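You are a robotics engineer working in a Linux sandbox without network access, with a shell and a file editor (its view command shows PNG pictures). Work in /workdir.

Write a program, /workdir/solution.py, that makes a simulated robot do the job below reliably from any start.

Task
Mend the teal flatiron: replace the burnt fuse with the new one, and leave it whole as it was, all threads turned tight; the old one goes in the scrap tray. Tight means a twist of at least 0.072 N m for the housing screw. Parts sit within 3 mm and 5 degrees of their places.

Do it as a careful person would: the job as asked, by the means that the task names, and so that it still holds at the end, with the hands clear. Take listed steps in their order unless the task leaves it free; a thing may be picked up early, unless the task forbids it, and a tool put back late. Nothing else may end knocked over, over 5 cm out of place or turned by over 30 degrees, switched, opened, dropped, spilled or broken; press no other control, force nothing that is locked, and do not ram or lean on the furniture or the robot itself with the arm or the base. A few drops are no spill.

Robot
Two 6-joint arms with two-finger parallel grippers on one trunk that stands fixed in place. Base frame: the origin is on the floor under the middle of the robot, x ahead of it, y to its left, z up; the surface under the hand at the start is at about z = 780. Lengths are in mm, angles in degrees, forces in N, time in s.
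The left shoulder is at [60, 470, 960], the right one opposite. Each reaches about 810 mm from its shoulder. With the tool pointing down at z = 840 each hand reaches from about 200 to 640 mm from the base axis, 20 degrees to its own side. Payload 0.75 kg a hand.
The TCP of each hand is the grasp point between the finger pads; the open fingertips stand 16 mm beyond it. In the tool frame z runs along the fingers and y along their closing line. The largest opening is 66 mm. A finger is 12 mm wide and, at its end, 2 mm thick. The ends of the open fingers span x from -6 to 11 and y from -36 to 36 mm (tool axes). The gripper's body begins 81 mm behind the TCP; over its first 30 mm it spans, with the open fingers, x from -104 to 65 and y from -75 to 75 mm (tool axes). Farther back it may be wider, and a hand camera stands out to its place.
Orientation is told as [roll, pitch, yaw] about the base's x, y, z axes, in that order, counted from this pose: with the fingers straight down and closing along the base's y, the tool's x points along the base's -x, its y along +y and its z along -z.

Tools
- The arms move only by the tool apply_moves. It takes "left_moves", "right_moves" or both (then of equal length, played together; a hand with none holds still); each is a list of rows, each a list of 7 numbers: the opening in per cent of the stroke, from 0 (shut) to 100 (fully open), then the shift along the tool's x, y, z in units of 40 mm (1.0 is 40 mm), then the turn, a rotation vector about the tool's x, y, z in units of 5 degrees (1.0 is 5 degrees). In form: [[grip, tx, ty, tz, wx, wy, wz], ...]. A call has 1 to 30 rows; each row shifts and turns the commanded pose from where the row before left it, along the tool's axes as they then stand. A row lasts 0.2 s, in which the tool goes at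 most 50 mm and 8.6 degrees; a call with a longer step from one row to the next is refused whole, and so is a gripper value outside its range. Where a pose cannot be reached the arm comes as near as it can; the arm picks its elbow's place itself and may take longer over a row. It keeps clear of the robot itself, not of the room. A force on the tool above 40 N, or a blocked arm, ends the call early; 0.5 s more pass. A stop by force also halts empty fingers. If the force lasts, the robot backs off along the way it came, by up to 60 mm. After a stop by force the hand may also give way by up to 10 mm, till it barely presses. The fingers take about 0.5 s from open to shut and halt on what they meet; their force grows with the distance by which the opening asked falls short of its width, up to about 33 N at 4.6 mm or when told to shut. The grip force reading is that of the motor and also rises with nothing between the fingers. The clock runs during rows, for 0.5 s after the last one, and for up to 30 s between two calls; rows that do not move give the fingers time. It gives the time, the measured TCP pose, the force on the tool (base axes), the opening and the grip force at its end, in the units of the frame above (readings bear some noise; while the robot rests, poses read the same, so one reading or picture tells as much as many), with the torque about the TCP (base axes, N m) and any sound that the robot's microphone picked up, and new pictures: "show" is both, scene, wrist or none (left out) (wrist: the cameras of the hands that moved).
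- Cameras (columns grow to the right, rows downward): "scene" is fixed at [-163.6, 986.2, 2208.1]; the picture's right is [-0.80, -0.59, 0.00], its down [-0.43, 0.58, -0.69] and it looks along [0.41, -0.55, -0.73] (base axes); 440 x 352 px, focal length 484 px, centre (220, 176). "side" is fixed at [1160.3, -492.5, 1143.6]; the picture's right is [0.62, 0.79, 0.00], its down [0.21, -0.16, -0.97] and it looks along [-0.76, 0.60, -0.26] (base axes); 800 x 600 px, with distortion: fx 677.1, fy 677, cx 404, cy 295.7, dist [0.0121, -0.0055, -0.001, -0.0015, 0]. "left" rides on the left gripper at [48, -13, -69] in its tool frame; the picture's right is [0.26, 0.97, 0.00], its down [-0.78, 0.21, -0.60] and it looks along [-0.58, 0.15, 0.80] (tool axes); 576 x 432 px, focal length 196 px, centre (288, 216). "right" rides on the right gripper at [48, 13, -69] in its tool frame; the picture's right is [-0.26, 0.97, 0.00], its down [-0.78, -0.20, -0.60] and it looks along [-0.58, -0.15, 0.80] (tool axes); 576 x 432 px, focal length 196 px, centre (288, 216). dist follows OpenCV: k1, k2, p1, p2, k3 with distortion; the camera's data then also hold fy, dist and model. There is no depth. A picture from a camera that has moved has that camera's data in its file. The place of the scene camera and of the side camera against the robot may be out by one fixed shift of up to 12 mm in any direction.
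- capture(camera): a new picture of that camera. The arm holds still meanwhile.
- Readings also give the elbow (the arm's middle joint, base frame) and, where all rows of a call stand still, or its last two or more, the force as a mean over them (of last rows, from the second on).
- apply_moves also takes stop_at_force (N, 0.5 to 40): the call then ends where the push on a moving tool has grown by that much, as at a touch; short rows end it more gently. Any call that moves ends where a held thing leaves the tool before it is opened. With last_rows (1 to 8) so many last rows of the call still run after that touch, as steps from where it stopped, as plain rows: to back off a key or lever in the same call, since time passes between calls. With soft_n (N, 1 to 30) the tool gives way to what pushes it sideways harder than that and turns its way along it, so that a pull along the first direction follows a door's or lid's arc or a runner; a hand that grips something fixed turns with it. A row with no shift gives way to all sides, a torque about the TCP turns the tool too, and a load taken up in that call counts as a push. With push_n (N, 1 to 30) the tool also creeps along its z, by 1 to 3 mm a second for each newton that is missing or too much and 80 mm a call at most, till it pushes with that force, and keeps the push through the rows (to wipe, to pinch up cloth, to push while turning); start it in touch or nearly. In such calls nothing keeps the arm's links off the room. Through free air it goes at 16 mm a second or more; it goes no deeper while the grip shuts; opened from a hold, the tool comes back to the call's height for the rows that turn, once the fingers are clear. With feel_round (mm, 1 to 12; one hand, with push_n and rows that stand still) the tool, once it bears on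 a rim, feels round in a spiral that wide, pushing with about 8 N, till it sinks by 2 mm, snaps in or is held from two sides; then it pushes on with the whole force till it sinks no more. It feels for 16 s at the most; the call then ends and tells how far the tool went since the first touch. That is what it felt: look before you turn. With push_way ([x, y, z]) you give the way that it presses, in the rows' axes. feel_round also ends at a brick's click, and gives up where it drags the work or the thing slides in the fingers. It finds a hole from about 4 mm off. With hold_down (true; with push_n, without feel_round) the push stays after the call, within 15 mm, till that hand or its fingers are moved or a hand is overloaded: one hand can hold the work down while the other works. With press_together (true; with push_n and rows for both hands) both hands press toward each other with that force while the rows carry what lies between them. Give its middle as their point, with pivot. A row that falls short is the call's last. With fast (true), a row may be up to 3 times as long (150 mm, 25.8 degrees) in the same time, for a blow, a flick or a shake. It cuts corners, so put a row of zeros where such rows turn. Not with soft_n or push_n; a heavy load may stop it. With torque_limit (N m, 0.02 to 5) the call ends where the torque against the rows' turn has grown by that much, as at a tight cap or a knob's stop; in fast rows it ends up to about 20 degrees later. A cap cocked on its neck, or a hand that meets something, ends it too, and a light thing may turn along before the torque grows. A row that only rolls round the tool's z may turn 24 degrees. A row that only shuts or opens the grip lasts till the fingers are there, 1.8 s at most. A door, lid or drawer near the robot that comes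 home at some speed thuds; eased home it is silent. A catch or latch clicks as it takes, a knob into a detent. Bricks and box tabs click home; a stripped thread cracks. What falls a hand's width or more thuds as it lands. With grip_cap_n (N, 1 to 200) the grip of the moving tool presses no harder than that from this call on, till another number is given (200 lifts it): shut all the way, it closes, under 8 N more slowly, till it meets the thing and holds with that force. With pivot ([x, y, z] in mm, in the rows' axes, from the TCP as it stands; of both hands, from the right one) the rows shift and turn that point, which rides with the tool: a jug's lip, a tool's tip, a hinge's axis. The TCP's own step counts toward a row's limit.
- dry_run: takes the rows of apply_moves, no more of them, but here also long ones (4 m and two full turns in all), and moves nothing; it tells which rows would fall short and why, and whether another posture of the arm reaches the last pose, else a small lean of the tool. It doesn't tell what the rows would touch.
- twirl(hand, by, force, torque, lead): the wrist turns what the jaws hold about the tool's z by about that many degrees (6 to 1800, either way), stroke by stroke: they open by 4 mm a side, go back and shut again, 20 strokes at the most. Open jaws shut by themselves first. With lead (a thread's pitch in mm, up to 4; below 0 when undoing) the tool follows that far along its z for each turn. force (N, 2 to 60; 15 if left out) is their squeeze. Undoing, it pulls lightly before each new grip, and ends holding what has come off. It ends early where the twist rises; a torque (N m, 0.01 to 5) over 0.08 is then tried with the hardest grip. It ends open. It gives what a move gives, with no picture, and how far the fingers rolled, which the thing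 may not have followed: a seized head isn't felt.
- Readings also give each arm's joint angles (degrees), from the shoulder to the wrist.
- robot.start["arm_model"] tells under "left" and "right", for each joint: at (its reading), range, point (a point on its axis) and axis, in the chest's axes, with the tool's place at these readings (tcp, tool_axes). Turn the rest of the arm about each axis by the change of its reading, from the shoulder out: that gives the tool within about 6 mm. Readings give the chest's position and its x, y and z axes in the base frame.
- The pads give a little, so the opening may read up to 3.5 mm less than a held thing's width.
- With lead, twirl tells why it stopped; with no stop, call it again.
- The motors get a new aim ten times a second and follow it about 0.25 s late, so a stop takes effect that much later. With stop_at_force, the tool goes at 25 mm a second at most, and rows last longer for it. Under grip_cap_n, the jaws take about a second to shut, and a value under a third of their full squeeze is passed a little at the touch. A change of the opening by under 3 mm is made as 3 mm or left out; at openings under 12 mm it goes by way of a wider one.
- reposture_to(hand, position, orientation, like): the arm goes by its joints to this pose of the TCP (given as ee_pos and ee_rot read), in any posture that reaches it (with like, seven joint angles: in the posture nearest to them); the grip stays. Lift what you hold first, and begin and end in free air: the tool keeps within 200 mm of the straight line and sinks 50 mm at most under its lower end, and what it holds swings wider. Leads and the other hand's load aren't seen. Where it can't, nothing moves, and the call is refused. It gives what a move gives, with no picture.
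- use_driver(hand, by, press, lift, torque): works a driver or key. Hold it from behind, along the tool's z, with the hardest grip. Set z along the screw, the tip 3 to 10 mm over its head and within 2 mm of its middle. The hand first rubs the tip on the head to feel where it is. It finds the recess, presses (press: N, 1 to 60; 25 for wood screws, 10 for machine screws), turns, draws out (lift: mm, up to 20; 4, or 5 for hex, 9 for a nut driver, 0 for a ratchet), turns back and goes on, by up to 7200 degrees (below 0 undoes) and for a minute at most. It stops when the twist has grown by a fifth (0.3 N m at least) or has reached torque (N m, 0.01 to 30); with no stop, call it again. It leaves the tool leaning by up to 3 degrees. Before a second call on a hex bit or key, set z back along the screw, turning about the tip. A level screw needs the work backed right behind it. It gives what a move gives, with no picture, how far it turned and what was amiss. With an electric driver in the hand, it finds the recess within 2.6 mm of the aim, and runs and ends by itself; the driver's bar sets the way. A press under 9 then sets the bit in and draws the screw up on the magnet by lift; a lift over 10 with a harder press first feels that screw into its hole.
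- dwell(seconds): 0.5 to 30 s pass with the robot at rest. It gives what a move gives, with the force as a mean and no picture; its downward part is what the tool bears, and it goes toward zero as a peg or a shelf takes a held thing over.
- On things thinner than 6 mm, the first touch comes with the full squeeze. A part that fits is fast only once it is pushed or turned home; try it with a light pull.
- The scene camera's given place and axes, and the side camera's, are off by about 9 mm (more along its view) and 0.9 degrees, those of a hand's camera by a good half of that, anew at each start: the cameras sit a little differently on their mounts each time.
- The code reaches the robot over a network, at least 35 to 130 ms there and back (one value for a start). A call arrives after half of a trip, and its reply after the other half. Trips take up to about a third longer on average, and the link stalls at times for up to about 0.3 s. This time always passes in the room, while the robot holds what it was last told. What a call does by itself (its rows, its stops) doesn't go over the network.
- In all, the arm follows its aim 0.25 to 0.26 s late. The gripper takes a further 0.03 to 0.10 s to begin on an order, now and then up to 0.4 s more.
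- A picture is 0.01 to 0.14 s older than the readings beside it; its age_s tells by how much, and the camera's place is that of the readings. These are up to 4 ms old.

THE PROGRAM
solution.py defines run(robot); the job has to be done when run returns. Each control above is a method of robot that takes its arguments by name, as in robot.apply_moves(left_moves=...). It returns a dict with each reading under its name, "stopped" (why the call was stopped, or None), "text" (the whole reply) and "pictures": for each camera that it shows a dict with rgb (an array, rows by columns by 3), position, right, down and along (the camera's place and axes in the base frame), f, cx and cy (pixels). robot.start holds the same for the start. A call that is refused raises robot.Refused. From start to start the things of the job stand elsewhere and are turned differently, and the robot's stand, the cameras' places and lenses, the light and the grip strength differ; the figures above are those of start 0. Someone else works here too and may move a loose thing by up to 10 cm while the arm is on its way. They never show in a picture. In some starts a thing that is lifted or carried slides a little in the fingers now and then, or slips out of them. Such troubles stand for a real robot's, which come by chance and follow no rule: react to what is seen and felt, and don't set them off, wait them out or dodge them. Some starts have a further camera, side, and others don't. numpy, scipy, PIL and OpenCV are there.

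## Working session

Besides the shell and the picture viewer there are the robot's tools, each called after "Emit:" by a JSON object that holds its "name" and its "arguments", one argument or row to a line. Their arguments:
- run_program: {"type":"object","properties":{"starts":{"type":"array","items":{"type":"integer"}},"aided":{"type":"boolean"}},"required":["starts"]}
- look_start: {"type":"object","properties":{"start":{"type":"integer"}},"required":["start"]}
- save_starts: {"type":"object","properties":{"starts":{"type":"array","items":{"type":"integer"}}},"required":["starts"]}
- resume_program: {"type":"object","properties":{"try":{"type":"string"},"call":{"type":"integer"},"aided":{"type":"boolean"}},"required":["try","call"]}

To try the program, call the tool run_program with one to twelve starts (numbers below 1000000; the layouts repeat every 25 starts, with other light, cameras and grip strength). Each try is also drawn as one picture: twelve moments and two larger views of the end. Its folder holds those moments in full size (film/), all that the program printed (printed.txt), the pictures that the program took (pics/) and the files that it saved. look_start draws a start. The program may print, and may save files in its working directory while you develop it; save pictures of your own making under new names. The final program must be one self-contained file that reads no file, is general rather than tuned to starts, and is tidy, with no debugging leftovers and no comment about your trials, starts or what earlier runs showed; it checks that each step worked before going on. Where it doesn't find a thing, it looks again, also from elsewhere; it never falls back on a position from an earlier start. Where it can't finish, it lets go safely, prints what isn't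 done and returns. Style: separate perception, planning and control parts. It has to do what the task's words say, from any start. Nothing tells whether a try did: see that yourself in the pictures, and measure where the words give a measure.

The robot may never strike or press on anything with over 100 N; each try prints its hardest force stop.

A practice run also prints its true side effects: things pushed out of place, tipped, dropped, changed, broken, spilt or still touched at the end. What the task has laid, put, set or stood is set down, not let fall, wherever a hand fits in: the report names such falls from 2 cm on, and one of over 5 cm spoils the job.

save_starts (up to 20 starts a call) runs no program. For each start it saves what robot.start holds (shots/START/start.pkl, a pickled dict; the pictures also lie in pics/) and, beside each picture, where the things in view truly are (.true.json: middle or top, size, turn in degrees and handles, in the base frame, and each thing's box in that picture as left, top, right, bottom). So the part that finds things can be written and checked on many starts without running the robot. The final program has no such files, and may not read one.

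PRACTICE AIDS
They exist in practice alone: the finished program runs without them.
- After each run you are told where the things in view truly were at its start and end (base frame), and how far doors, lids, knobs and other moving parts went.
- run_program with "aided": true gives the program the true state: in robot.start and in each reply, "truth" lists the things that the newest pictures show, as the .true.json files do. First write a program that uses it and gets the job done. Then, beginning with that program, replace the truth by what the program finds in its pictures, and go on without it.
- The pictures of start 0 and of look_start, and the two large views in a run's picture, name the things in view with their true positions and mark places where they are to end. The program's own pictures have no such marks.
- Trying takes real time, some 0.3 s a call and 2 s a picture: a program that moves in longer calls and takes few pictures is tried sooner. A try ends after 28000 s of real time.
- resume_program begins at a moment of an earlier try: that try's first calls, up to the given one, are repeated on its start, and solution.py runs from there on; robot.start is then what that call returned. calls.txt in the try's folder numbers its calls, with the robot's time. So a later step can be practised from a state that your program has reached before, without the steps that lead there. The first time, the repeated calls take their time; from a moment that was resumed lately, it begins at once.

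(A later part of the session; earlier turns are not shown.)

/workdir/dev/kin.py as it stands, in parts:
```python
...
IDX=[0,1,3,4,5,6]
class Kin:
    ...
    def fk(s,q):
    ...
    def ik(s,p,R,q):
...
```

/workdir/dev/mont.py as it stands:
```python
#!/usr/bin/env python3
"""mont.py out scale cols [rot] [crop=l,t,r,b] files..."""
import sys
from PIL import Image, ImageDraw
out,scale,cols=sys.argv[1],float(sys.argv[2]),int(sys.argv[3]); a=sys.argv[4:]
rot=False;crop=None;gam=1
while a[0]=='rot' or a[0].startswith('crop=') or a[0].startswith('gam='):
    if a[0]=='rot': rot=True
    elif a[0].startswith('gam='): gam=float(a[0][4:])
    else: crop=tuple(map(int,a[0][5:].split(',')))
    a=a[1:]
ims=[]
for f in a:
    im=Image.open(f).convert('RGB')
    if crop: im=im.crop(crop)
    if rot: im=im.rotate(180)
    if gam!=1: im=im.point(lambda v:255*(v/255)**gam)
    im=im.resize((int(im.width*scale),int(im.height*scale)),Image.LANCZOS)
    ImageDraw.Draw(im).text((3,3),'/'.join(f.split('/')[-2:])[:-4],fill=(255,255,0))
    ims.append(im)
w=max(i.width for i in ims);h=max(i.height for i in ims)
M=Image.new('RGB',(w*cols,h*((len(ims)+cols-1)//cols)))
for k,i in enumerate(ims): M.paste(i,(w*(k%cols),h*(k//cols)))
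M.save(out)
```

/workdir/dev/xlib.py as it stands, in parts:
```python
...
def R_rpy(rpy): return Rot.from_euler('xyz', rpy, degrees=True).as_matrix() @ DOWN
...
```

Emit:
{"name": "run_program", "arguments": {
  "starts": [5]
}}

```text
start 5: the program ran to its end; ended at 155 s after 160 calls; force stops 0; side effects: none; picture: runs/006_start5/film.png
truly, at the start (base frame, mm): black skirt middle [355.0, 133.0, 818.0], turned 90.0 degrees; teal housing middle [354.0, 132.0, 874.0], turned 90.0 degrees; new fuse middle [461.0, -13.0, 800.0], turned -53.0 degrees; housing screw middle [355.0, 214.0, 850.0], turned 90.0 degrees; red steam needle middle [355.0, 187.0, 841.0], turned 90.0 degrees; white heel rest middle [355.0, 16.0, 856.0], turned 90.0 degrees; scrap top [415.0, -190.0, 797.0], turned -90.0 degrees; cross screwdriver middle [300.0, -150.0, 808.0], turned -90.0 degrees; scrap tray middle [415.0, -190.0, 804.0], turned -90.0 degrees; grey soleplate middle [355.0, 118.0, 822.0], turned 90.0 degrees; iron job board middle [415.0, 120.0, 791.0], turned -90.0 degrees
truly, at the end (base frame, mm): black skirt middle [355.0, 133.0, 818.0], turned 90.0 degrees; teal housing middle [354.0, 132.0, 874.0], turned 90.0 degrees; new fuse middle [461.0, -13.0, 800.0], turned -53.0 degrees; housing screw middle [355.0, 214.0, 850.0], turned 90.0 degrees; red steam needle middle [355.0, 187.0, 841.0], turned 90.0 degrees; white heel rest middle [355.0, 16.0, 856.0], turned 90.0 degrees; scrap top [415.0, -190.0, 797.0], turned -90.0 degrees; cross screwdriver middle [300.0, -150.0, 808.0], turned -90.0 degrees; scrap tray middle [415.0, -190.0, 804.0], turned -90.0 degrees; grey soleplate middle [355.0, 118.0, 822.0], turned 90.0 degrees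; iron job board middle [415.0, 120.0, 791.0], turned -90.0 degrees
truly, parts that move: bit case lid turns from 0 (shut) to 165 (open) degrees: -0 at the start, -0 to -0 on the way, -0 at the end
] err [ 2.  -1.9  1.8] rerr [ 0.4 -0.4 -0.4] F [-3.0, -6.9, -2.2] T [0.1, 0.01, -0.02] gap 66.1 0.0 stop None 
v42 right t 135.7 pos [298.5 -19.3 938.2] err [4.2 2.2 8.6] rerr [ 0.7 -0.6 -0.1] F [1.3, 1.2, 1.6] T [-0.07, 0.08, -0.01] gap 66.1 0.1 stop None 
z right t 136.5 pos [298.2 -19.4 937.2] err [3.9 2.1 7.6] rerr [ 0.7 -0.6 -0.1] F [0.7, 1.3, 1.6] T [-0.1, 0.05, 0.0] gap 66.1 0.0 stop None 
via right t 137.9 pos [296.5 -22.8 961.9] err [  2.2  -1.3 -13.1] rerr [-1.3  0.1 -0.4] F [-1.3, -2.0, -1.9] T [0.11, -0.02, 0.04] gap 66.1 0.0 stop None 
via right t 139.5 pos [338.5 -35.3 962.4] err [  1.1   2.3 -12.6] rerr [-1.6  0.6 -0.2] F [4.0, 5.5, 0.4] T [-0.11, 0.06, -0.02] gap 66.1 0.1 stop None 
v43 right t 140.3 pos [338.7 -35.4 957.4] err [ 1.3  2.2 -8.9] rerr [-1.3  0.4 -0.2] F [3.3, 5.2, 1.0] T [-0.08, 0.05, 0.01] gap 66.1 0.1 stop None 
z right t 141.1 pos [338.7 -35.5 957.3] err [ 1.3  2.1 -9. ] rerr [-1.3  0.4 -0.2] F [3.1, 4.7, 0.8] T [-0.13, 0.02, 0.03] gap 66.1 0.1 stop None 
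via right t 142.2 pos [337.4 -37.7 958.1] err [  0.   -0.1 -16.9] rerr [-1.9  0.9 -0.2] F [0.1, -0.4, -1.7] T [0.09, -0.06, 0.01] gap 66.1 0.1 stop None 
via right t 144.0 pos [432.4 -73.  980.8] err [0.2 1.9 5.8] rerr [ 0.2 -1.  -0.3] F [-8.0, -6.2, -3.3] T [0.05, -0.06, -0.05] gap 66.1 0.1 stop None 
v44 right t 144.9 pos [432.3 -72.9 956.6] err [0.1 2.  2.5] rerr [ 0.2 -0.3  0.1] F [3.4, 2.1, 1.8] T [-0.07, 0.04, 0.07] gap 66.1 0.0 stop None 
z right t 145.7 pos [432.6 -73.3 956.4] err [0.4 1.6 2.3] rerr [ 0.2 -0.3  0.1] F [1.8, 1.5, 1.8] T [-0.03, 0.05, 0.04] gap 66.1 0.1 stop None 
via right t 146.8 pos [432.7 -73.6 978. ] err [0.5 1.3 3. ] rerr [ 0.3 -0.4  0.2] F [-7.9, -5.3, -1.3] T [0.03, -0.07, -0.02] gap 66.1 0.0 stop None 
via right t 148.7 pos [380.1  10.  957.9] err [  2.1  -0.1 -17.1] rerr [-1.8  1.1 -0.3] F [5.3, 6.9, 1.4] T [-0.1, 0.08, 0.0] gap 66.1 0.0 stop None 
v45 right t 149.5 pos [380.4  10.5 949.9] err [  2.4   0.4 -17.9] rerr [-1.7  1.  -0.3] F [5.9, 9.0, 0.5] T [-0.07, 0.08, 0.04] gap 66.1 0.0 stop None 
z right t 150.3 pos [380.2  10.5 950. ] err [  2.2   0.4 -17.8] rerr [-1.6  1.  -0.3] F [6.4, 8.0, 0.7] T [-0.1, 0.08, 0.0] gap 66.1 0.1 stop None 
 right t 151.3 pos [379.3   9.2 953.3] err [  1.3  -0.9 -21.7] rerr [-2.   1.2 -0.2] F [-2.0, -0.8, -2.5] T [0.08, -0.06, -0.02] gap 66.1 0.1 stop None 
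 right t 155.1 pos [ 284.1  -96.6 1021.4] err [ 4.1  3.4 -8.6] rerr [-0.7  0.3  0.3] F [3.5, 5.3, 0.7] T [0.11, -0.08, 0.02] gap 66.1 0.0 stop None
```

```bash
cd /workdir; r=runs/006_start5; dev/mont.py v/a.png 0.55 6 $r/v[0-3]?.png $r/v4[0-5].png; ls $r/v*.png | wc -l
```

```text
46
```

View /workdir/v/a.png

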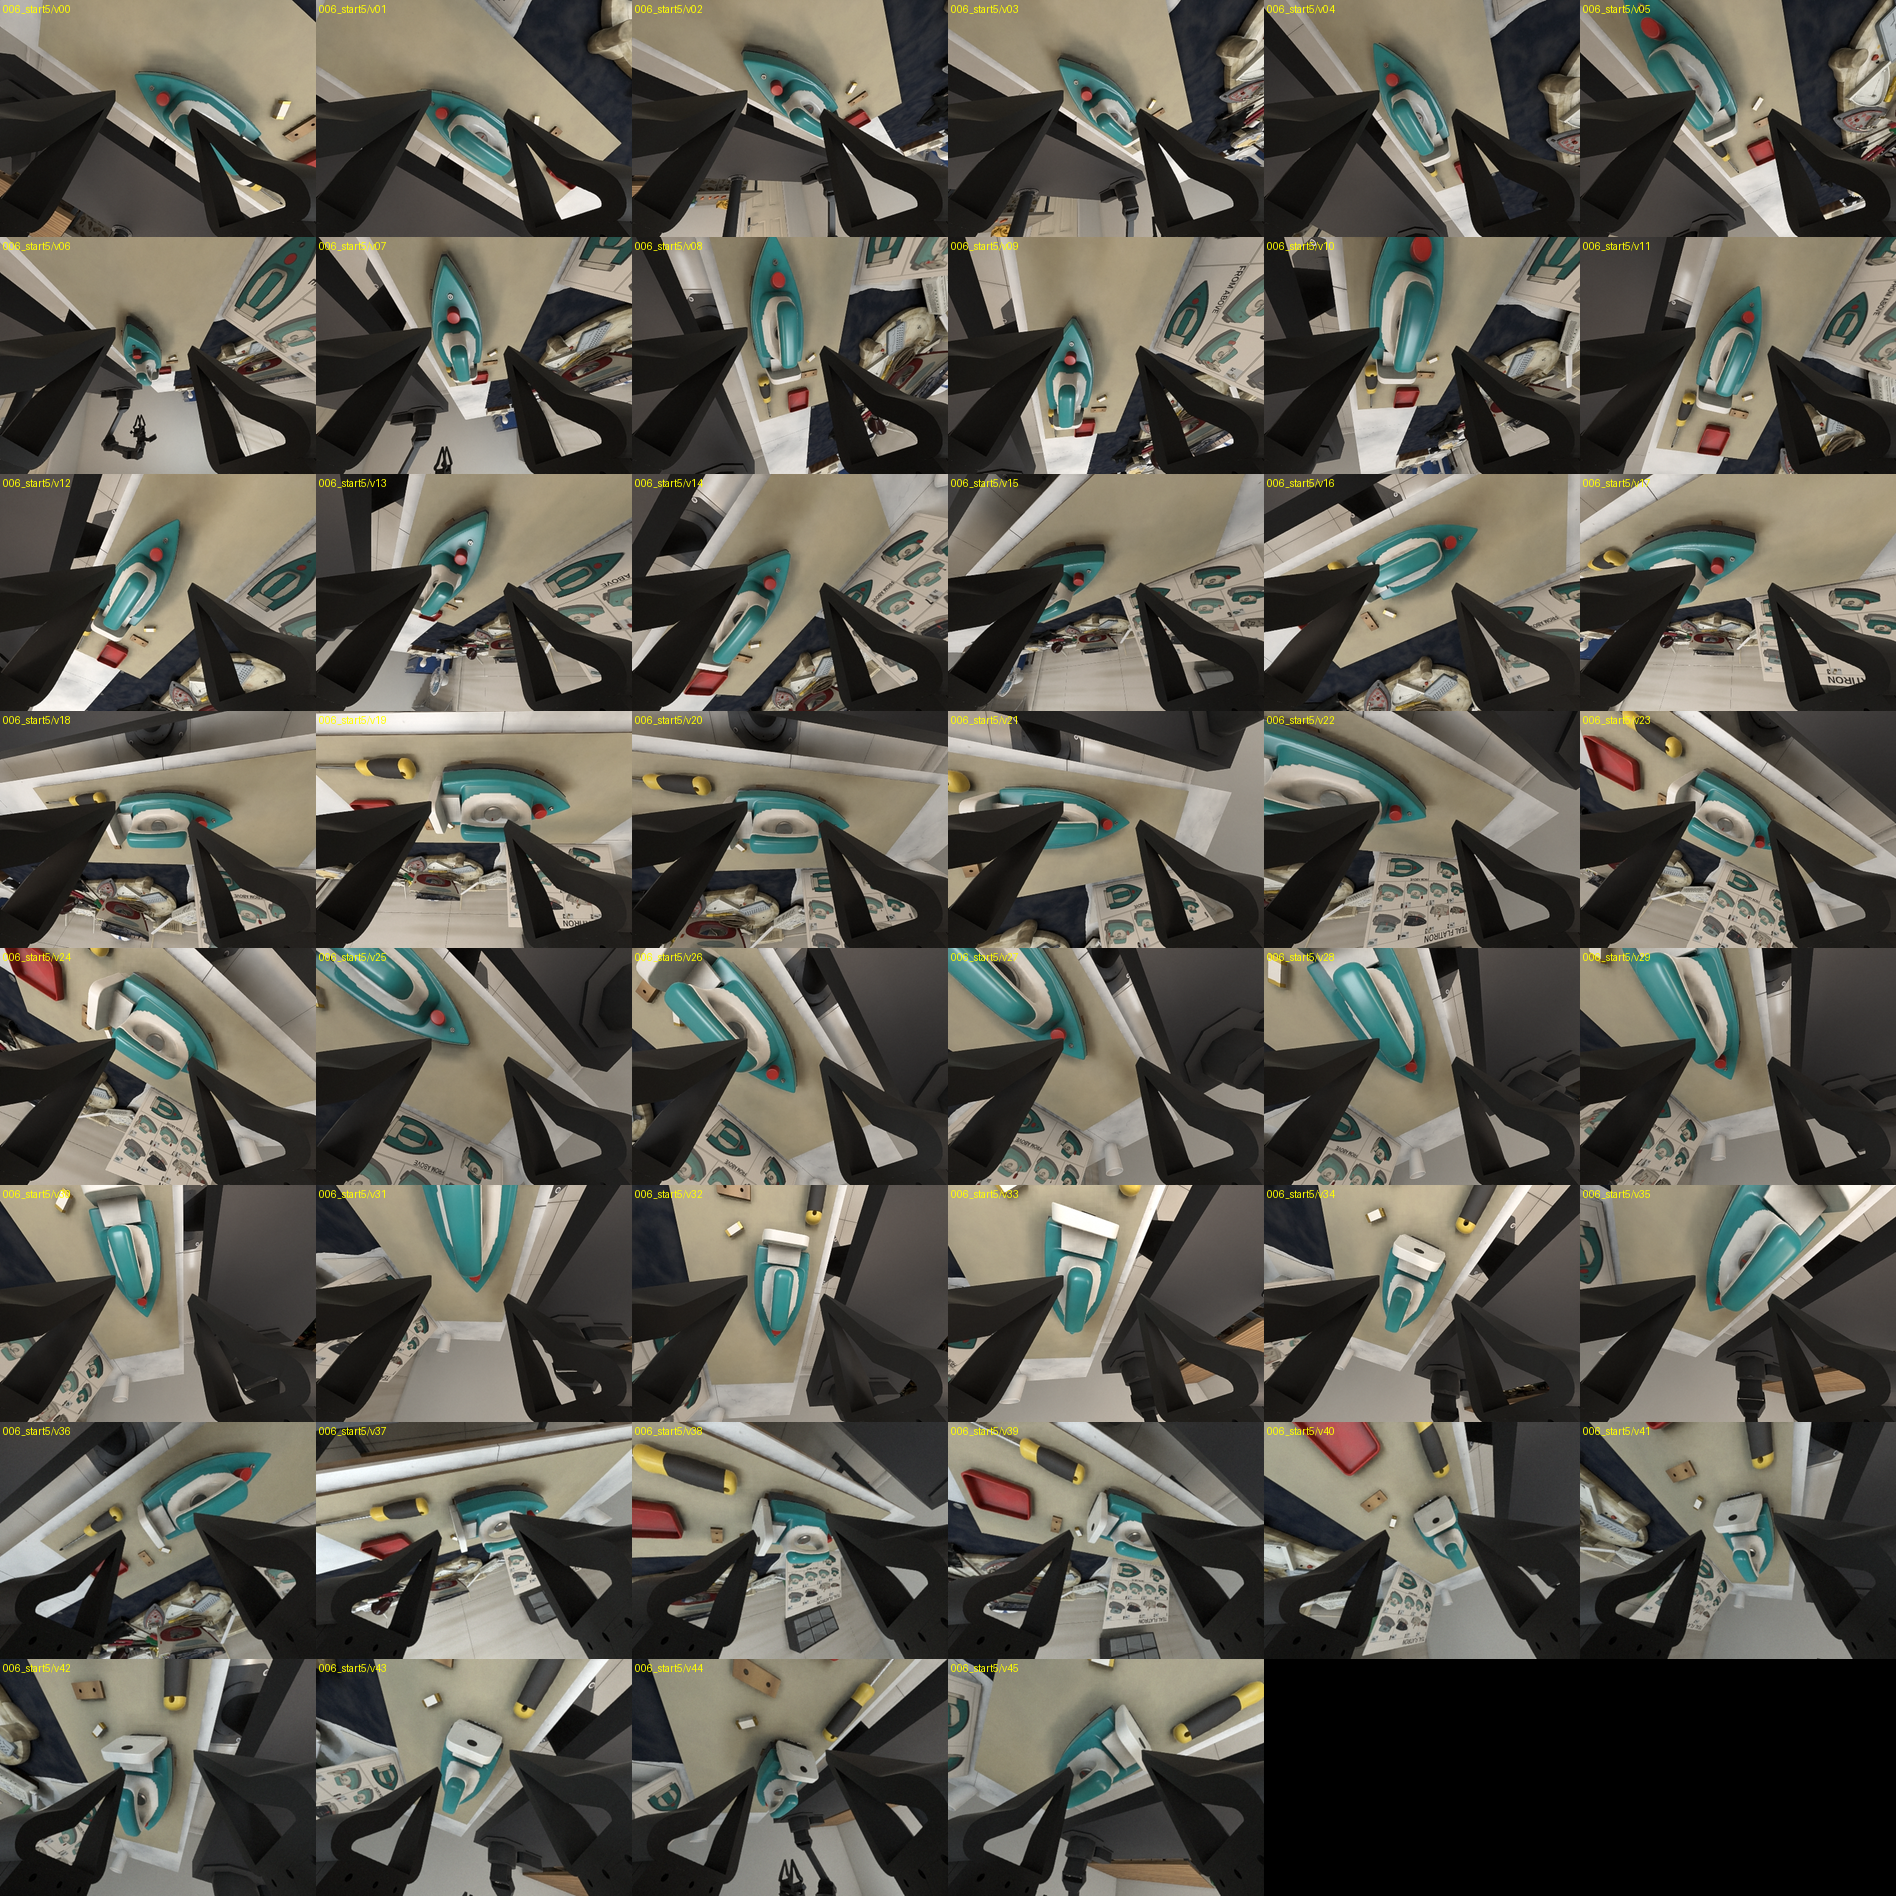

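```bash
cd /workdir; cat > dev/vt.py <<'EOF'
import numpy as np, pickle, cv2, glob, sys
sys.path.insert(0,'/workdir/dev')
from xlib import R_rpy, rpy_R
from scipy.spatial.transform import Rotation as Rot
def load(f):
    d=pickle.load(open(f,'rb')); p=d['pic']
    R=np.array([p['right'],p['down'],p['along']]).T; u,_,v=np.linalg.svd(R)
    d['R']=u@v; d['c']=np.array(p['position'],float); d['rgb']=p['rgb']; d['name']=f.split('/')[-1][:-4]
    return d
def proj(X,R,c,f=196.):
    Y=(np.asarray(X,float)-c)@R
    return Y[...,:2]/Y[...,2:]*f+[288,216],Y[...,2]
def draw(im,X,R,c,col=(255,0,255),s=1,r=1):
    u,z=proj(X,R,c)
    for a,b in zip(u,z):
        if b>5 and abs(a).max()<5000: cv2.circle(im,(int(round(a[0]*s*8)),int(round(a[1]*s*8))),int(r*8),col,-1,cv2.LINE_AA,3)
def seg(a,b,n=60): return np.linspace(a,b,n)
def circ(c,r,n=24):
    t=np.linspace(0,2*np.pi,n,endpoint=False); return np.array(c)+r*np.c_[np.cos(t),np.sin(t),0*t]
def mont(ims,cols,out):
    h=max(i.shape[0] for i in ims);w=max(i.shape[1] for i in ims)
    M=np.zeros((h*((len(ims)+cols-1)//cols),w*cols,3),np.uint8)
    for k,i in enumerate(ims): M[h*(k//cols):h*(k//cols)+i.shape[0],w*(k%cols):w*(k%cols)+i.shape[1]]=i
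    cv2.imwrite(out,M[...,::-1])
EOF
python3 - <<'EOF'
import sys; sys.path.insert(0,'dev')
from vt import *
ims=[]
for k in (4,11,19,23,32,36):
    d=load(f'runs/006_start5/v{k:02d}.pkl'); im=d['rgb'].copy()
    B=np.array([[255,-270,792],[575,-270,792],[575,510,792],[255,510,792.]])
    for i in range(4): draw(im,seg(B[i],B[(i+1)%4]),d['R'],d['c'])
    draw(im,circ([355,187,875],11),d['R'],d['c'],(0,255,0));draw(im,[[355,214,858]],d['R'],d['c'],(0,255,0))
    ims.append(im)
mont(ims,3,'v/a.png')
EOF
```

```text
(no output)
```

View /workdir/v/a.png

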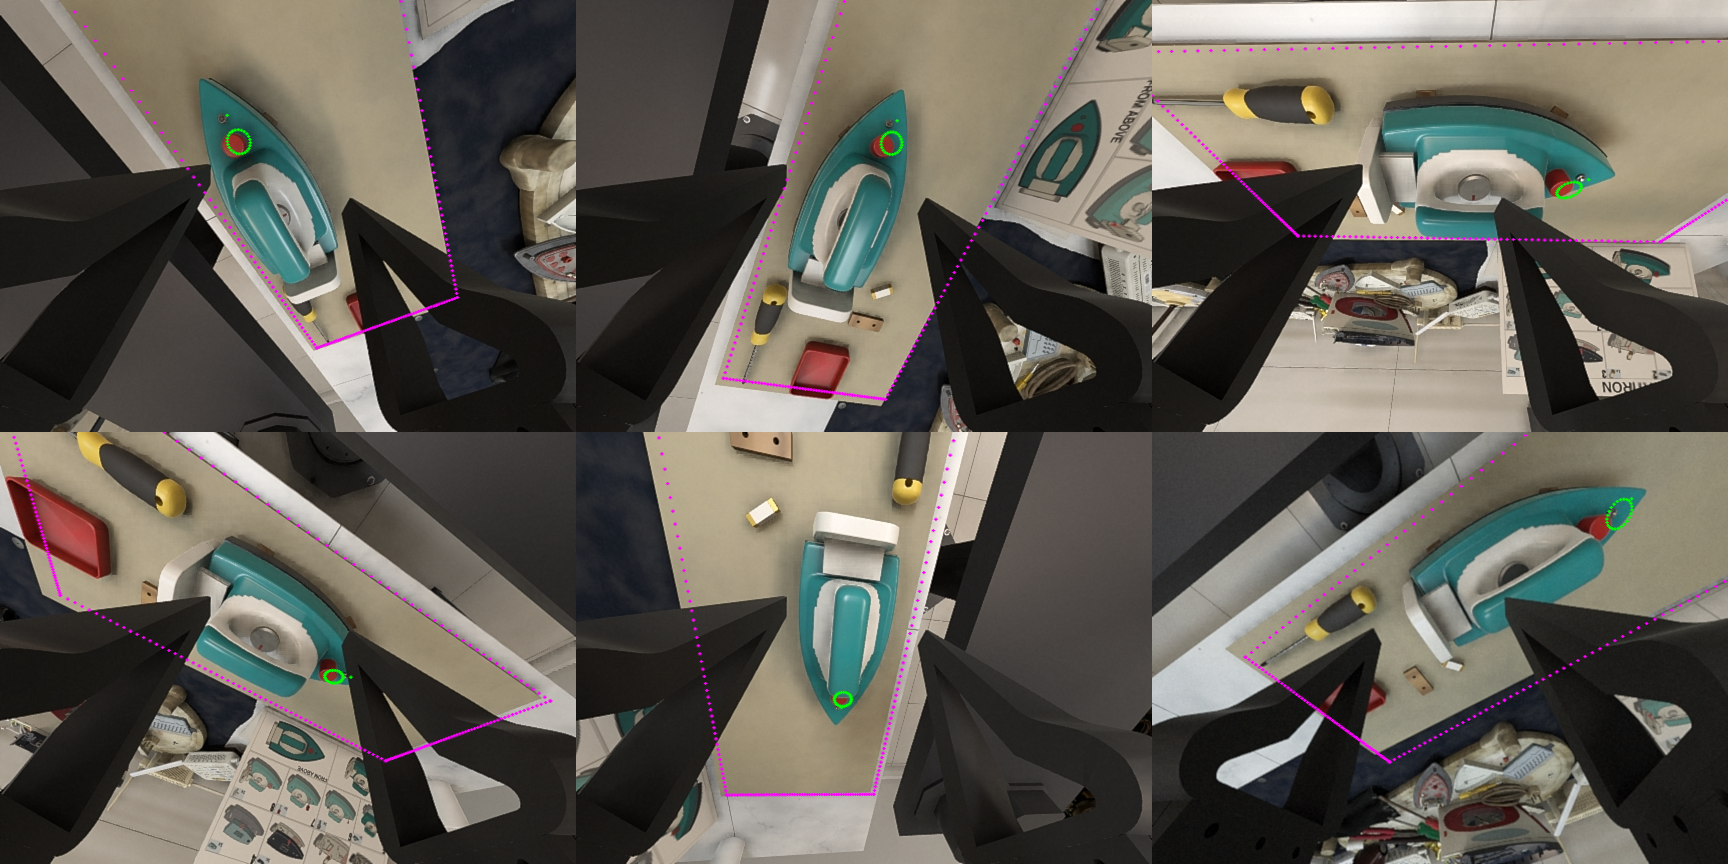

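```bash
cd /workdir; cat > dev/sfm.py <<'EOF'
"""offline: true camera poses of a picture set from SIFT tracks and the board's edges"""
import sys; sys.path.insert(0,'/workdir/dev')
from vt import *
import scipy.sparse as sp, scipy.sparse.linalg as spl
from scipy.ndimage import map_coordinates
ZB=792.
def fmask(d):
    g=cv2.GaussianBlur(d['rgb'].max(2),(0,0),1.)
    n,l=cv2.connectedComponents((g<45).astype(np.uint8))
    ids=set(l[-1,:150])|set(l[-1,-150:])|set(l[250:,0])|set(l[250:,-1]); ids.discard(0)
    return np.isin(l,list(ids))
def feats(d,mask):
    g=cv2.cvtColor(d['rgb'],cv2.COLOR_RGB2GRAY)
    s=cv2.SIFT_create(contrastThreshold=0.015,enable_precise_upscale=True)
    k,de=s.detectAndCompute(g,(~mask).astype(np.uint8))
    de=np.sqrt(de/de.sum(1,keepdims=True))
    return np.array([x.pt for x in k])+0.5,de
def rays(d,u):
    r=np.c_[(u-[288,216])/196.,np.ones(len(u))]@d['R'].T
    return r/np.linalg.norm(r,axis=1)[:,None]
def match(D,tol,ratio=.8):
    M=[]
    for i,a in enumerate(D):
        for j in range(i):
            b=D[j]
            S=a['de']@b['de'].T
            ra,rb=rays(a,a['u']),rays(b,b['u']); t=b['c']-a['c']; t/=np.linalg.norm(t)+1e-9
            n=np.cross(ra,t); n/=np.linalg.norm(n,axis=1)[:,None]+1e-9
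            ok=(abs(n@rb.T)<tol)&((ra@t)[:,None]>(rb@t)[None]-tol)
            dist=np.sqrt(np.maximum(2-2*S,0)); d2=np.where(ok,dist,9)
            k=d2.argmin(1); best=d2[np.arange(len(k)),k]
            sec=np.partition(dist if tol>.03 else np.where(abs(n@rb.T)<tol*4,dist,9),1,axis=1)[:,1]
            g=(best<ratio*sec)&(best<.5)&(d2.argmin(0)[k]==np.arange(len(k)))
            ia=np.nonzero(g)[0]; ib=k[g]
            if tol>.03:
                if len(ia)<12: continue
                E,m=cv2.findEssentialMat((a['u'][ia]-[288,216])/196,(b['u'][ib]-[288,216])/196,np.eye(3),cv2.RANSAC,.999,.8/196)
                if m is None or m.sum()<10: continue
                ia,ib=ia[m.ravel()>0],ib[m.ravel()>0]
            M+=[(best[x],(i,x),(j,y)) for x,y in zip(ia,ib)]
    M.sort(); T={}
    for _,a,b in M:
        A,B=T.setdefault(a,[a]),T.setdefault(b,[b])
        if A is B or {x[0] for x in A}&{x[0] for x in B}: continue
        A+=B
        for x in B:T[x]=A
    return [t for t in {id(t):t for t in T.values()}.values() if len(t)>=3]
def tri(cs,rs):
    P=np.eye(3)-rs[:,:,None]*rs[:,None]
    return np.linalg.solve(P.sum(0)+1e-7*np.eye(3),np.einsum('nij,nj->i',P,cs))
def jac(X,R,c):
    Y=np.einsum('ni,nij->nj',X-c,R) if R.ndim==3 else (X-c)@R
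    z=Y[:,2]; u=Y[:,:2]/z[:,None]*196+[288,216]
    A=np.zeros((len(X),2,3)); A[:,0,0]=A[:,1,1]=196/z; A[:,:,2]=-196*Y[:,:2]/z[:,None]**2
    JX=A@(np.swapaxes(R,-1,-2))
    Jw=np.cross(JX,(X-c)[:,None,:])
    return u,z,JX,np.concatenate([-JX,Jw],2)
def sample(img,P):
    return cv2.remap(img,(P[...,0]-.5).astype(np.float32),(P[...,1]-.5).astype(np.float32),cv2.INTER_LINEAR,borderMode=cv2.BORDER_REPLICATE)
def board_edges(d,board,L):
    cx,cy=board; B=np.array([[cx-160,cy-390,ZB],[cx+160,cy-390,ZB],[cx+160,cy+390,ZB],[cx-160,cy+390,ZB]])
    img=np.log(d['rgb'].astype(np.float32)+8); out=[]
    G=np.stack(np.meshgrid(np.arange(cx-150,cx+150,15),np.arange(cy-380,cy+380,15),[ZB]),-1).reshape(-1,3)
    u,z=proj(G,d['R'],d['c']); ok=(z>10)&(u[:,0]>0)&(u[:,0]<575)&(u[:,1]>0)&(u[:,1]<431); u=u[ok].astype(int); u=u[~d['mask'][u[:,1],u[:,0]]]
    if len(u)<10: return np.zeros((0,3)),np.zeros((0,2)),np.zeros((0,2))
    ref=np.median(img[u[:,1],u[:,0]],0)
    for i in range(4):
        X=seg(B[i],B[(i+1)%4],600); t=(B[(i+1)%4]-B[i]); t/=np.linalg.norm(t)
        u,z=proj(X,d['R'],d['c']); u2,_=proj(X+t*.1,d['R'],d['c']); u3,_=proj(X+[t[1],-t[0],0],d['R'],d['c'])
        ok=(z>10)&(u[:,0]>4)&(u[:,0]<572)&(u[:,1]>4)&(u[:,1]<428)
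        if ok.sum()<2: continue
        X,u,u2,u3=X[ok],u[ok],u2[ok],u3[ok]
        _,k=np.unique((np.r_[0,np.cumsum(np.linalg.norm(np.diff(u,axis=0),axis=1))]/4).astype(int),return_index=True)
        X,u,u2,u3=X[k],u[k],u2[k],u3[k]
        tt=(u2-u);tt/=np.linalg.norm(tt,axis=1)[:,None]; n=np.c_[tt[:,1],-tt[:,0]]; n*=np.sign(((u3-u)*n).sum(1))[:,None]
        s=np.arange(-L-4,L+4.01,.5); P=u[:,None]+s[None,:,None]*n[:,None]
        p=sum(sample(img,P+tt[:,None]*o) for o in(-1,0,1))/3
        bad=sample(d['mask'].astype(np.float32),P)>0
        df=p-ref; lum=df.mean(2); isb=(np.linalg.norm(df-lum[...,None],axis=2)<.06)&(abs(lum)<.45)
        g=np.linalg.norm(p[:,2:]-p[:,:-2],axis=2); g=np.pad(g,((0,0),(1,1)))
        for a in range(len(u)):
            c=[k for k in range(8,len(s)-8) if g[a,k]>.06 and g[a,k]>=g[a,k-1] and g[a,k]>g[a,k+1] and g[a,k]>=.7*g[a,k-3:k+3].max() and isb[a,k-8:k-4].all() and not isb[a,k+3:k+8].all() and not bad[a,k-8:k+8].any()]
            if not c: continue
            k=c[0]; o=.5*(g[a,k-1]-g[a,k+1])/(g[a,k-1]-2*g[a,k]+g[a,k+1])
            out.append((X[a],u[a]+n[a]*(s[k]+o*.5),n[a]))
    if not out: return np.zeros((0,3)),np.zeros((0,2)),np.zeros((0,2))
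    return [np.array(x) for x in zip(*out)]
def ba(D,tracks,E,scales,prior=(15.,4.)):
    X=[];ci=[];pi=[];U=[]
    for t in tracks:
        cs=np.array([D[i]['c'] for i,_ in t]); rs=np.array([rays(D[i],D[i]['u'][k:k+1])[0] for i,k in t])
        x=tri(cs,rs)
        if (((x-cs)*rs).sum(1)<40).any() or np.linalg.norm(x-cs[0])>3000 or (rs@rs.T).min()>np.cos(.03): continue
        for i,k in t: ci.append(i);pi.append(len(X));U.append(D[i]['u'][k])
        X.append(x)
    X,ci,pi,U=map(np.array,(X,ci,pi,U)); N=len(D)
    for sc in scales:
        Rs=np.array([d['R'] for d in D]);cs=np.array([d['c'] for d in D])
        u,z,JX,JC=jac(X[pi],Rs[ci],cs[ci]); r=U-u; e=np.linalg.norm(r,axis=1); w=np.sqrt(1/(1+(e/sc)**2))*(z>10)
        m=len(u); rows=np.arange(2*m).reshape(m,2,1)
        J=sp.coo_matrix((np.r_[(JC*w[:,None,None]).ravel(),(JX*w[:,None,None]).ravel()],(np.r_[np.broadcast_to(rows,(m,2,6)).ravel(),np.broadcast_to(rows,(m,2,3)).ravel()],np.r_[np.broadcast_to(ci[:,None,None]*6+np.arange(6),(m,2,6)).ravel(),np.broadcast_to(6*N+pi[:,None,None]*3+np.arange(3),(m,2,3)).ravel()])),shape=(2*m,6*N+3*len(X))).tocsr()
        H=(J.T@J).tolil(); g=J.T@(r*w[:,None]).ravel(); ee=[]
        Hc=np.zeros((N,6,6))
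        for i,d in enumerate(D):
            pw=.3**2/np.r_[[prior[0]]*3,[np.radians(prior[1])]*3]**2
            Hc[i]+=np.diag(pw); g[6*i:6*i+6]+=pw*np.r_[d['c0']-d['c'],Rot.from_matrix(d['R0']@d['R'].T).as_rotvec()]
            if E and len(E[i][0]):
                P,q,n=E[i]; u,z,_,Jc=jac(P,d['R'],d['c']); re=((q-u)*n).sum(1); Je=np.einsum('ni,nij->nj',n,Jc); we=1/(1+(re/sc)**2)
                Hc[i]+=Je.T@(Je*we[:,None]); g[6*i:6*i+6]+=Je.T@(we*re); ee+=list(abs(re))
        H=(J.T@J)+sp.block_diag(list(Hc)+[sp.eye(3*len(X))*1e-6])
        dx=spl.spsolve(H.tocsc(),g)
        for i,d in enumerate(D):
            d['c']=d['c']+dx[6*i:6*i+3]; d['R']=Rot.from_rotvec(dx[6*i+3:6*i+6]).as_matrix()@d['R']
        X=X+dx[6*N:].reshape(-1,3)
    print('tracks',len(X),'obs',m,'med',np.median(e).round(2),'edge med',np.median(ee).round(2) if ee else None,len(ee))
    for i,d in enumerate(D): d['nf']=int(((ci==i)&(e<1)).sum())
    return X
def solve(files,board):
    D=[load(f) for f in files]
    for d in D:
        d['R0'],d['c0']=d['R'].copy(),d['c'].copy()
        d['mask']=cv2.dilate(fmask(d).astype(np.uint8),np.ones((5,5),np.uint8))>0
        d['u'],d['de']=feats(d,d['mask'])
    T=match(D,.12)
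    E=[board_edges(d,board,22) for d in D]
    ba(D,T,E,[20,10,10,5,5,3,2,2,1])
    for L,tol in((10,.02),(4,.008),(3,.006)):
        E=[board_edges(d,board,L) for d in D]; T=match(D,tol)
        X=ba(D,T,E,[3,2,1,1,.5,.5,.4])
    for d,e in zip(D,E): d['ne']=len(e[0]); del d['de']
    return D,X
if __name__=='__main__':
    D,X=solve(sorted(glob.glob(sys.argv[1])),(float(sys.argv[2]),float(sys.argv[3])))
    pickle.dump((D,X),open(sys.argv[4],'wb'))
EOF
mkdir -p data; time python3 dev/sfm.py 'runs/006_start5/v*.pkl' 415 120 data/s5_whole.pkl
cat > dev/an4.py <<'EOF'
import sys; sys.path.insert(0,'dev')
from vt import *
np.set_printoptions(precision=1,suppress=True,linewidth=200)
D,X=pickle.load(open(sys.argv[1],'rb'))
for d in D:
    side=list(d['reading'].keys()); L=d['reading']
    side=min(('left','right'),key=lambda s:np.linalg.norm(np.array(L[s+'_ee_pos'])-d['c0']))
    p=np.array(L[side+'_ee_pos']);R=R_rpy(L[side+'_ee_rot'])
    dR=d['R']@d['R0'].T; pt=d['c']+dR@(p-d['c0']); w=np.degrees(Rot.from_matrix(dR).as_rotvec())
    print(d['name'],d['nf'],d['ne'],'q',np.array(L[side+'_joint angles'])[[0,1,3,4,5,6]].round(),'dtcp',pt-p,'w',w,'wtool',w@R,'camintool',(d['c0']-p)@R)
EOF
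python3 dev/an4.py data/s5_whole.pkl
```

```text
tracks 1025 obs 5089 med 0.43 edge med 0.15 6549
tracks 1706 obs 9679 med 0.79 edge med 0.09 6505
tracks 1673 obs 9351 med 0.61 edge med 0.08 6440
tracks 1654 obs 9257 med 0.56 edge med 0.08 6410
v00 22 129 q [  51.   18.   84.  -16.   87. -109.] dtcp [ 6.1  0.3 -5.3] w [0.  0.7 0.3] wtool [ 0.3 -0.7 -0.1] camintool [ 47.5 -12.8 -69.9]
v01 45 196 q [ 54.  18.  82. -25.  78. -98.] dtcp [ 7.5 -0.4 -5.1] w [0.1 0.7 0.2] wtool [ 0.4 -0.6  0. ] camintool [ 48.1 -12.7 -70.1]
v02 33 120 q [  32.    7.   97.   13.   70. -124.] dtcp [ 5.5 -2.2 -5.1] w [-0.1  0.9  0.4] wtool [ 0.3 -0.7 -0.6] camintool [ 47.2 -12.6 -69.8]
v03 74 101 q [  35.    4.   97.    5.   67. -110.] dtcp [ 6.6 -1.4 -5.4] w [-0.   0.9  0.3] wtool [ 0.5 -0.6 -0.5] camintool [ 47.3 -12.6 -70.1]
v04 76 35 q [ 50.  21.  73. -12.  89. -81.] dtcp [ 7.8  0.9 -5.2] w [0.2 0.5 0.2] wtool [ 0.6 -0.2 -0.1] camintool [ 47.7 -12.9 -69.8]
v05 98 93 q [ 53.  32.  57. -12.  87. -75.] dtcp [ 8.6  0.3 -5.2] w [0.2 0.6 0.3] wtool [ 0.6 -0.2 -0.2] camintool [ 47.5 -12.9 -69.9]
v06 82 125 q [   2.    3.  111.   31.   66. -124.] dtcp [ 6.5 -1.2 -4.5] w [-0.2  0.9  0.3] wtool [ 0.6 -0.4 -0.7] camintool [ 47.4 -12.8 -69.7]
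v07 107 90 q [ 35.  -1. 107.   9.  59. -77.] dtcp [ 7.4  0.9 -5.2] w [0.2 0.8 0.3] wtool [ 0.7  0.  -0.5] camintool [ 47.4 -12.7 -69.9]
v08 170 116 q [ 62.  15.  81. -20.  84. -41.] dtcp [ 9.1  2.4 -3.8] w [0.4 0.3 0.3] wtool [ 0.5  0.4 -0.1] camintool [ 48.1 -12.9 -70.3]
v09 118 161 q [ 39.   5.  99. -12.  75. -52.] dtcp [ 7.7  2.8 -4.7] w [0.4 0.6 0.3] wtool [ 0.6  0.4 -0.1] camintool [ 48.  -13.  -69.9]
v10 122 95 q [ 57.  19.  83. -12.  74. -30.] dtcp [ 8.4  3.1 -4.3] w [0.6 0.4 0.4] wtool [ 0.4  0.7 -0.2] camintool [ 48.  -12.9 -70.2]
v11 151 175 q [ 57.  29.  63. -12. 108. -26.] dtcp [ 7.3  4.2 -3.3] w [0.7 0.3 0.2] wtool [ 0.2  0.8 -0.1] camintool [ 47.9 -12.8 -69.9]
v12 128 148 q [ 44.  24.  72.  -0.  98. -27.] dtcp [ 6.1  4.3 -4.7] w [0.7 0.5 0.2] wtool [ 0.3  0.8 -0.2] camintool [ 48.2 -13.1 -69.8]
v13 105 125 q [ 36.  -4. 111.   7.  60. -34.] dtcp [ 6.2  3.1 -5.7] w [0.6 0.7 0.4] wtool [ 0.3  0.8 -0.5] camintool [ 47.9 -12.9 -70. ]
v14 189 162 q [ 52.  12.  91. -16.  90.  -7.] dtcp [ 6.4  6.1 -3.2] w [0.8 0.3 0.2] wtool [-0.   0.9 -0. ] camintool [ 48.  -13.1 -70.1]
v15 106 145 q [ 48. -21. 130. -13.  55.   8.] dtcp [ 6.   5.2 -5.8] w [0.8 0.4 0.5] wtool [-0.4  1.  -0.3] camintool [ 47.8 -13.  -69.9]
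v16 164 216 q [ 48.  41.  40.   4. 116.  11.] dtcp [ 4.2  4.7 -4.6] w [1.  0.5 0.1] wtool [-0.4  1.  -0.3] camintool [ 48.  -12.7 -70. ]
v17 161 159 q [ 47. -11. 123.  -8.  51.  17.] dtcp [ 4.8  4.9 -5.4] w [0.8 0.7 0.5] wtool [-0.4  1.1 -0.4] camintool [ 47.8 -12.8 -70.2]
v18 164 196 q [55.  8. 92.  8. 75. 30.] dtcp [ 3.8  4.5 -5.1] w [1.1 0.7 0.4] wtool [-0.8  1.1 -0.5] camintool [ 48.3 -13.  -70.1]
v19 168 207 q [ 67.  17.  86. -13.  70.  55.] dtcp [ 4.8  5.1 -5.3] w [1.1 0.6 0.6] wtool [-1.   0.9 -0.3] camintool [ 47.8 -13.  -70.2]
v20 199 179 q [59. 22. 75.  1. 89. 50.] dtcp [ 2.8  5.3 -4.1] w [1.2 0.7 0.3] wtool [-1.   0.9 -0.4] camintool [ 48.1 -13.  -69.9]
v21 103 157 q [ 50.  32.  59.   5. 114.  45.] dtcp [ 2.2  5.3 -2.9] w [1.2 0.7 0.1] wtool [-1.   0.9 -0.3] camintool [ 48.4 -12.8 -69.9]
v22 239 135 q [56.  8. 98. -9. 82. 66.] dtcp [ 1.7  5.3 -4. ] w [1.1 0.8 0.5] wtool [-1.3  0.7 -0.2] camintool [ 48.1 -12.6 -70.3]
v23 259 171 q [62.  7. 97. -1. 65. 77.] dtcp [ 2.2  4.  -5.8] w [1.2 1.  0.5] wtool [-1.4  0.6 -0.5] camintool [ 48.2 -12.7 -69.7]
v24 239 158 q [59.  7. 99. -6. 58. 77.] dtcp [ 2.2  4.  -6.8] w [1.1 1.  0.5] wtool [-1.4  0.5 -0.4] camintool [ 47.9 -13.2 -70.2]
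v25 79 138 q [27. 16. 87. 17. 93. 51.] dtcp [-0.9  2.9 -3.6] w [0.9 1.3 0.1] wtool [-1.2  0.8 -0.6] camintool [ 48.2 -12.7 -70. ]
v26 111 137 q [ 44.   5. 104.  16.  67.  76.] dtcp [-0.8  2.2 -5.3] w [1.  1.3 0.2] wtool [-1.5  0.3 -0.6] camintool [ 48.3 -12.5 -70.1]
v27 87 111 q [40.  5. 99.  9. 83. 80.] dtcp [-1.   2.8 -4.2] w [1.  1.3 0.2] wtool [-1.5  0.3 -0.4] camintool [ 48.2 -12.6 -70.1]
v28 99 108 q [47. 23. 75. 10. 90. 99.] dtcp [-0.8  1.7 -4. ] w [1.  1.4 0.3] wtool [-1.6  0.1 -0.5] camintool [ 48.  -12.3 -70. ]
v29 119 103 q [ 53.  16.  85.   2.  82. 111.] dtcp [-0.5  2.  -4.8] w [1.  1.2 0.4] wtool [-1.6 -0.2 -0.4] camintool [ 47.8 -12.2 -69.9]
v30 82 110 q [ 52.  18.  74.   6.  88. 119.] dtcp [ 0.   0.4 -4.8] w [0.9 1.4 0.3] wtool [-1.6 -0.3 -0.5] camintool [ 47.6 -12.4 -70. ]
v31 66 136 q [ 56.  25.  71. -13.  93. 128.] dtcp [ 0.4  2.  -5.6] w [0.9 1.1 0.6] wtool [-1.5 -0.4 -0.2] camintool [ 47.5 -12.2 -70.2]
v32 41 171 q [ 50.  23.  70.  12.  78. 131.] dtcp [ 0.1 -1.3 -5.2] w [0.7 1.5 0.2] wtool [-1.5 -0.5 -0.6] camintool [ 47.8 -12.6 -70.1]
v33 29 124 q [ 54.  36.  54.   7.  95. 145.] dtcp [-0.3 -0.5 -4.6] w [0.7 1.3 0.3] wtool [-1.3 -0.7 -0.4] camintool [ 47.8 -12.2 -69.8]
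v34 45 157 q [ 64.  42.  40. -10.  97. 158.] dtcp [ 1.3 -0.5 -6.3] w [0.7 1.2 0.4] wtool [-1.1 -0.9 -0.2] camintool [ 47.8 -12.2 -69.9]
v35 32 137 q [ 52.  30.  65.  -4.  90. 161.] dtcp [ 0.5 -1.  -5.3] w [0.5 1.3 0.4] wtool [-1.1 -0.9 -0.3] camintool [ 47.9 -12.3 -70. ]
v36 201 121 q [58. 36. 50. 10. 88. 76.] dtcp [-2.7  8.   2. ] w [ 0.4 -3.1  2.9] wtool [-0.9 -2.4 -3.4] camintool [ 48.   12.5 -69.1]
v37 150 229 q [ 78.  16.  94. -24.  53.  84.] dtcp [-10.1  12.6   8.7] w [ 0.5 -2.5  4.9] wtool [-2.3 -1.5 -4.8] camintool [ 48.   12.7 -68.9]
v38 204 157 q [ 67.  13. 100.  -4.  42.  36.] dtcp [-8.4  8.6  6.1] w [ 0.4 -3.6  4.4] wtool [-0.2 -2.2 -5.3] camintool [ 47.8  12.5 -68.8]
v39 250 143 q [65. 17. 84. -3. 67. 29.] dtcp [-3.8  7.4  4.6] w [ 0.2 -3.5  3.9] wtool [ 1.  -2.7 -4.4] camintool [ 48.3  12.8 -69.2]
v40 189 128 q [ 44.  22.  74.  16.  80. -29.] dtcp [-0.7  1.7 -1.5] w [-0.7 -4.1  3. ] wtool [ 3.5  0.1 -3.8] camintool [ 47.8  12.9 -69.2]
v41 183 92 q [ 60.  20.  82.  -5.  66. -22.] dtcp [-2.5  6.1  4.3] w [ 0.  -3.9  4. ] wtool [ 3.2 -1.1 -4.5] camintool [ 47.9  12.9 -69.3]
v42 124 173 q [ 66.  32.  67. -11.  80. -31.] dtcp [-2.5  6.8  4.6] w [ 0.6 -3.5  4.3] wtool [ 3.9 -0.8 -3.9] camintool [ 47.3  12.7 -69.3]
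v43 111 151 q [ 58.  24.  77.  -1.  66. -61.] dtcp [-1.4  5.3  3.9] w [ 0.3 -4.2  3.8] wtool [ 3.4  0.9 -4.4] camintool [ 47.9  12.8 -69. ]
v44 36 85 q [ 38.  49.  36.  25. 102. -87.] dtcp [-2.6 12.9 15.3] w [-3.  -2.1  0.7] wtool [-0.4  3.7 -0.1] camintool [ 47.9  12.8 -69. ]
v45 46 105 q [ 54.  44.  43.   7.  86. -97.] dtcp [-0.   4.5  1.6] w [ 0.7 -4.1  2.8] wtool [ 2.2  2.8 -3.5] camintool [ 48.   12.8 -69. ]
real	0m56.619s
user	1m19.157s
sys	0m1.566s
```

```bash
cd /workdir; cat > dev/an5.py <<'EOF'
import sys; sys.path.insert(0,'dev')
from vt import *; from kin import *
from scipy.optimize import least_squares
np.set_printoptions(precision=2,suppress=True,linewidth=200)
D,X=pickle.load(open(sys.argv[1],'rb')); S=pickle.load(open(sys.argv[2],'rb'))
for side in('left','right'):
    K=Kin(S['arm_model'][side]); data=[]
    for d in D:
        L=d['reading']
        if np.linalg.norm(np.array(L[side+'_ee_pos'])-d['c0'])>100 or d['name']=='v44': continue
        p=np.array(L[side+'_ee_pos']);R=R_rpy(L[side+'_ee_rot']); q=K.ik(p,R,np.array(L[side+'_joint angles'])[IDX])
        _,_,J=K.fk(q)
        g=J[2]/500
        data.append((d,p,R,q,J,g))
    print(side,'cam in tool',np.mean([(d['c0']-p)@R for d,p,R,*_ in data],0),np.std([(d['c0']-p)@R for d,p,R,*_ in data],0))
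    Rc=Rot.from_matrix([R.T@d['R0'] for d,p,R,*_ in data]); print(Rc.mean().as_matrix().T.round(4), np.degrees((Rc*Rc.mean().inv()).as_rotvec()).std(0))
    cc=np.mean([(d['c0']-p)@R for d,p,R,*_ in data],0); Rc=Rc.mean().as_matrix()
    def res(x,raw=False):
        out=[]
        for d,p,R,q,J,g in data:
            p2,R2,_=K.fk(q+x[:6]+x[6:12]*g)
            Rb=Rot.from_rotvec(np.radians(x[21:24])).as_matrix(); o=K.pt[1]
            p2=o+Rb@(p2-o)+x[18:21];R2=Rb@R2
            c=p2+R2@(cc+x[12:15]); Rw=R2@Rot.from_rotvec(np.radians(x[15:18])).as_matrix()@Rc
            out.append(np.r_[d['c']-c,np.degrees(Rot.from_matrix(d['R']@Rw.T).as_rotvec())*4])
        out=np.array(out)
        return out if raw else np.r_[out.ravel(),.3*x/sig]
    for name,sig in(('offs+cam',np.r_[[3]*6,[1e-3]*6,[4]*3,[.5]*3,[1e-3]*6]),('+flex',np.r_[[3]*6,[1]*6,[4]*3,[.5]*3,[1e-3]*6]),('+base',np.r_[[3]*6,[1]*6,[4]*3,[.5]*3,[3]*3,[.3]*3])):
        r=least_squares(res,np.zeros(24),x_scale=sig); e=res(r.x,True)
        print(name,'rms',e.std(0)/[1,1,1,4,4,4],'\n  off',r.x[:6],'flex',r.x[6:12],'cam',r.x[12:18],'base',r.x[18:])
EOF
python3 dev/an5.py data/s5_whole.pkl runs/006_start5/start.pkl
```

```text
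left cam in tool [ 47.88 -12.72 -70.  ] [0.29 0.28 0.16]
[[ 0.26  0.97 -0.  ]
 [-0.78  0.21 -0.6 ]
 [-0.58  0.15  0.8 ]] [0.05 0.04 0.03]
offs+cam rms [0.51 0.94 0.94 0.16 0.14 0.14] 
  off [-0.54  0.98 -0.89  0.24  0.89 -0.25] flex [-0.  0. -0.  0. -0.  0.] cam [ 1.52  3.26  2.69 -0.48 -0.04 -0.04] base [ 0. -0.  0. -0.  0.  0.]
+flex rms [0.54 0.97 0.56 0.19 0.12 0.13] 
  off [-0.54  1.71 -1.4   0.25  0.84 -0.26] flex [-0.    0.79 -0.91  0.58  0.82 -0.  ] cam [ 1.52  3.3   2.32 -0.48 -0.08 -0.04] base [ 0. -0.  0. -0.  0.  0.]
+base rms [0.32 0.31 0.34 0.03 0.05 0.05] 
  off [-0.01  0.29  0.31  0.01  0.22  0.29] flex [-0.    0.1  -0.11 -0.22 -0.01 -0.  ] cam [ 1.53  2.88  4.32 -0.48 -0.05 -0.05] base [ 4.73 -0.5   4.19  0.02  0.36  0.  ]
right cam in tool [ 47.89  12.73 -69.1 ] [0.25 0.14 0.15]
[[-0.26  0.97 -0.  ]
 [-0.78 -0.21 -0.6 ]
 [-0.58 -0.15  0.8 ]] [0.03 0.04 0.03]
offs+cam rms [0.36 1.06 1.14 0.1  0.05 0.08] 
  off [ 1.41 -0.26  0.35 -2.55 -2.39 -1.88] flex [-0. -0.  0. -0.  0.  0.] cam [ 1.97  2.46 -2.37  0.39  0.36 -0.08] base [-0. -0. -0.  0.  0.  0.]
+flex rms [0.4  0.96 0.87 0.1  0.07 0.1 ] 
  off [ 1.41 -0.99  1.73 -2.52 -2.38 -1.9 ] flex [-0.   -0.65  2.03 -1.17 -0.04  0.  ] cam [ 1.98  2.29 -2.05  0.44  0.37 -0.08] base [-0. -0. -0.  0.  0.  0.]
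+base rms [0.14 0.22 0.22 0.04 0.03 0.05] 
  off [ 1.11  0.02 -0.39 -3.24 -2.15 -2.12] flex [ 0.    0.06 -0.13 -0.3   0.19  0.  ] cam [ 1.86  1.65 -1.61  0.5   0.35 -0.07] base [-5.98  0.23  0.86  0.2   0.83  0.01]
```

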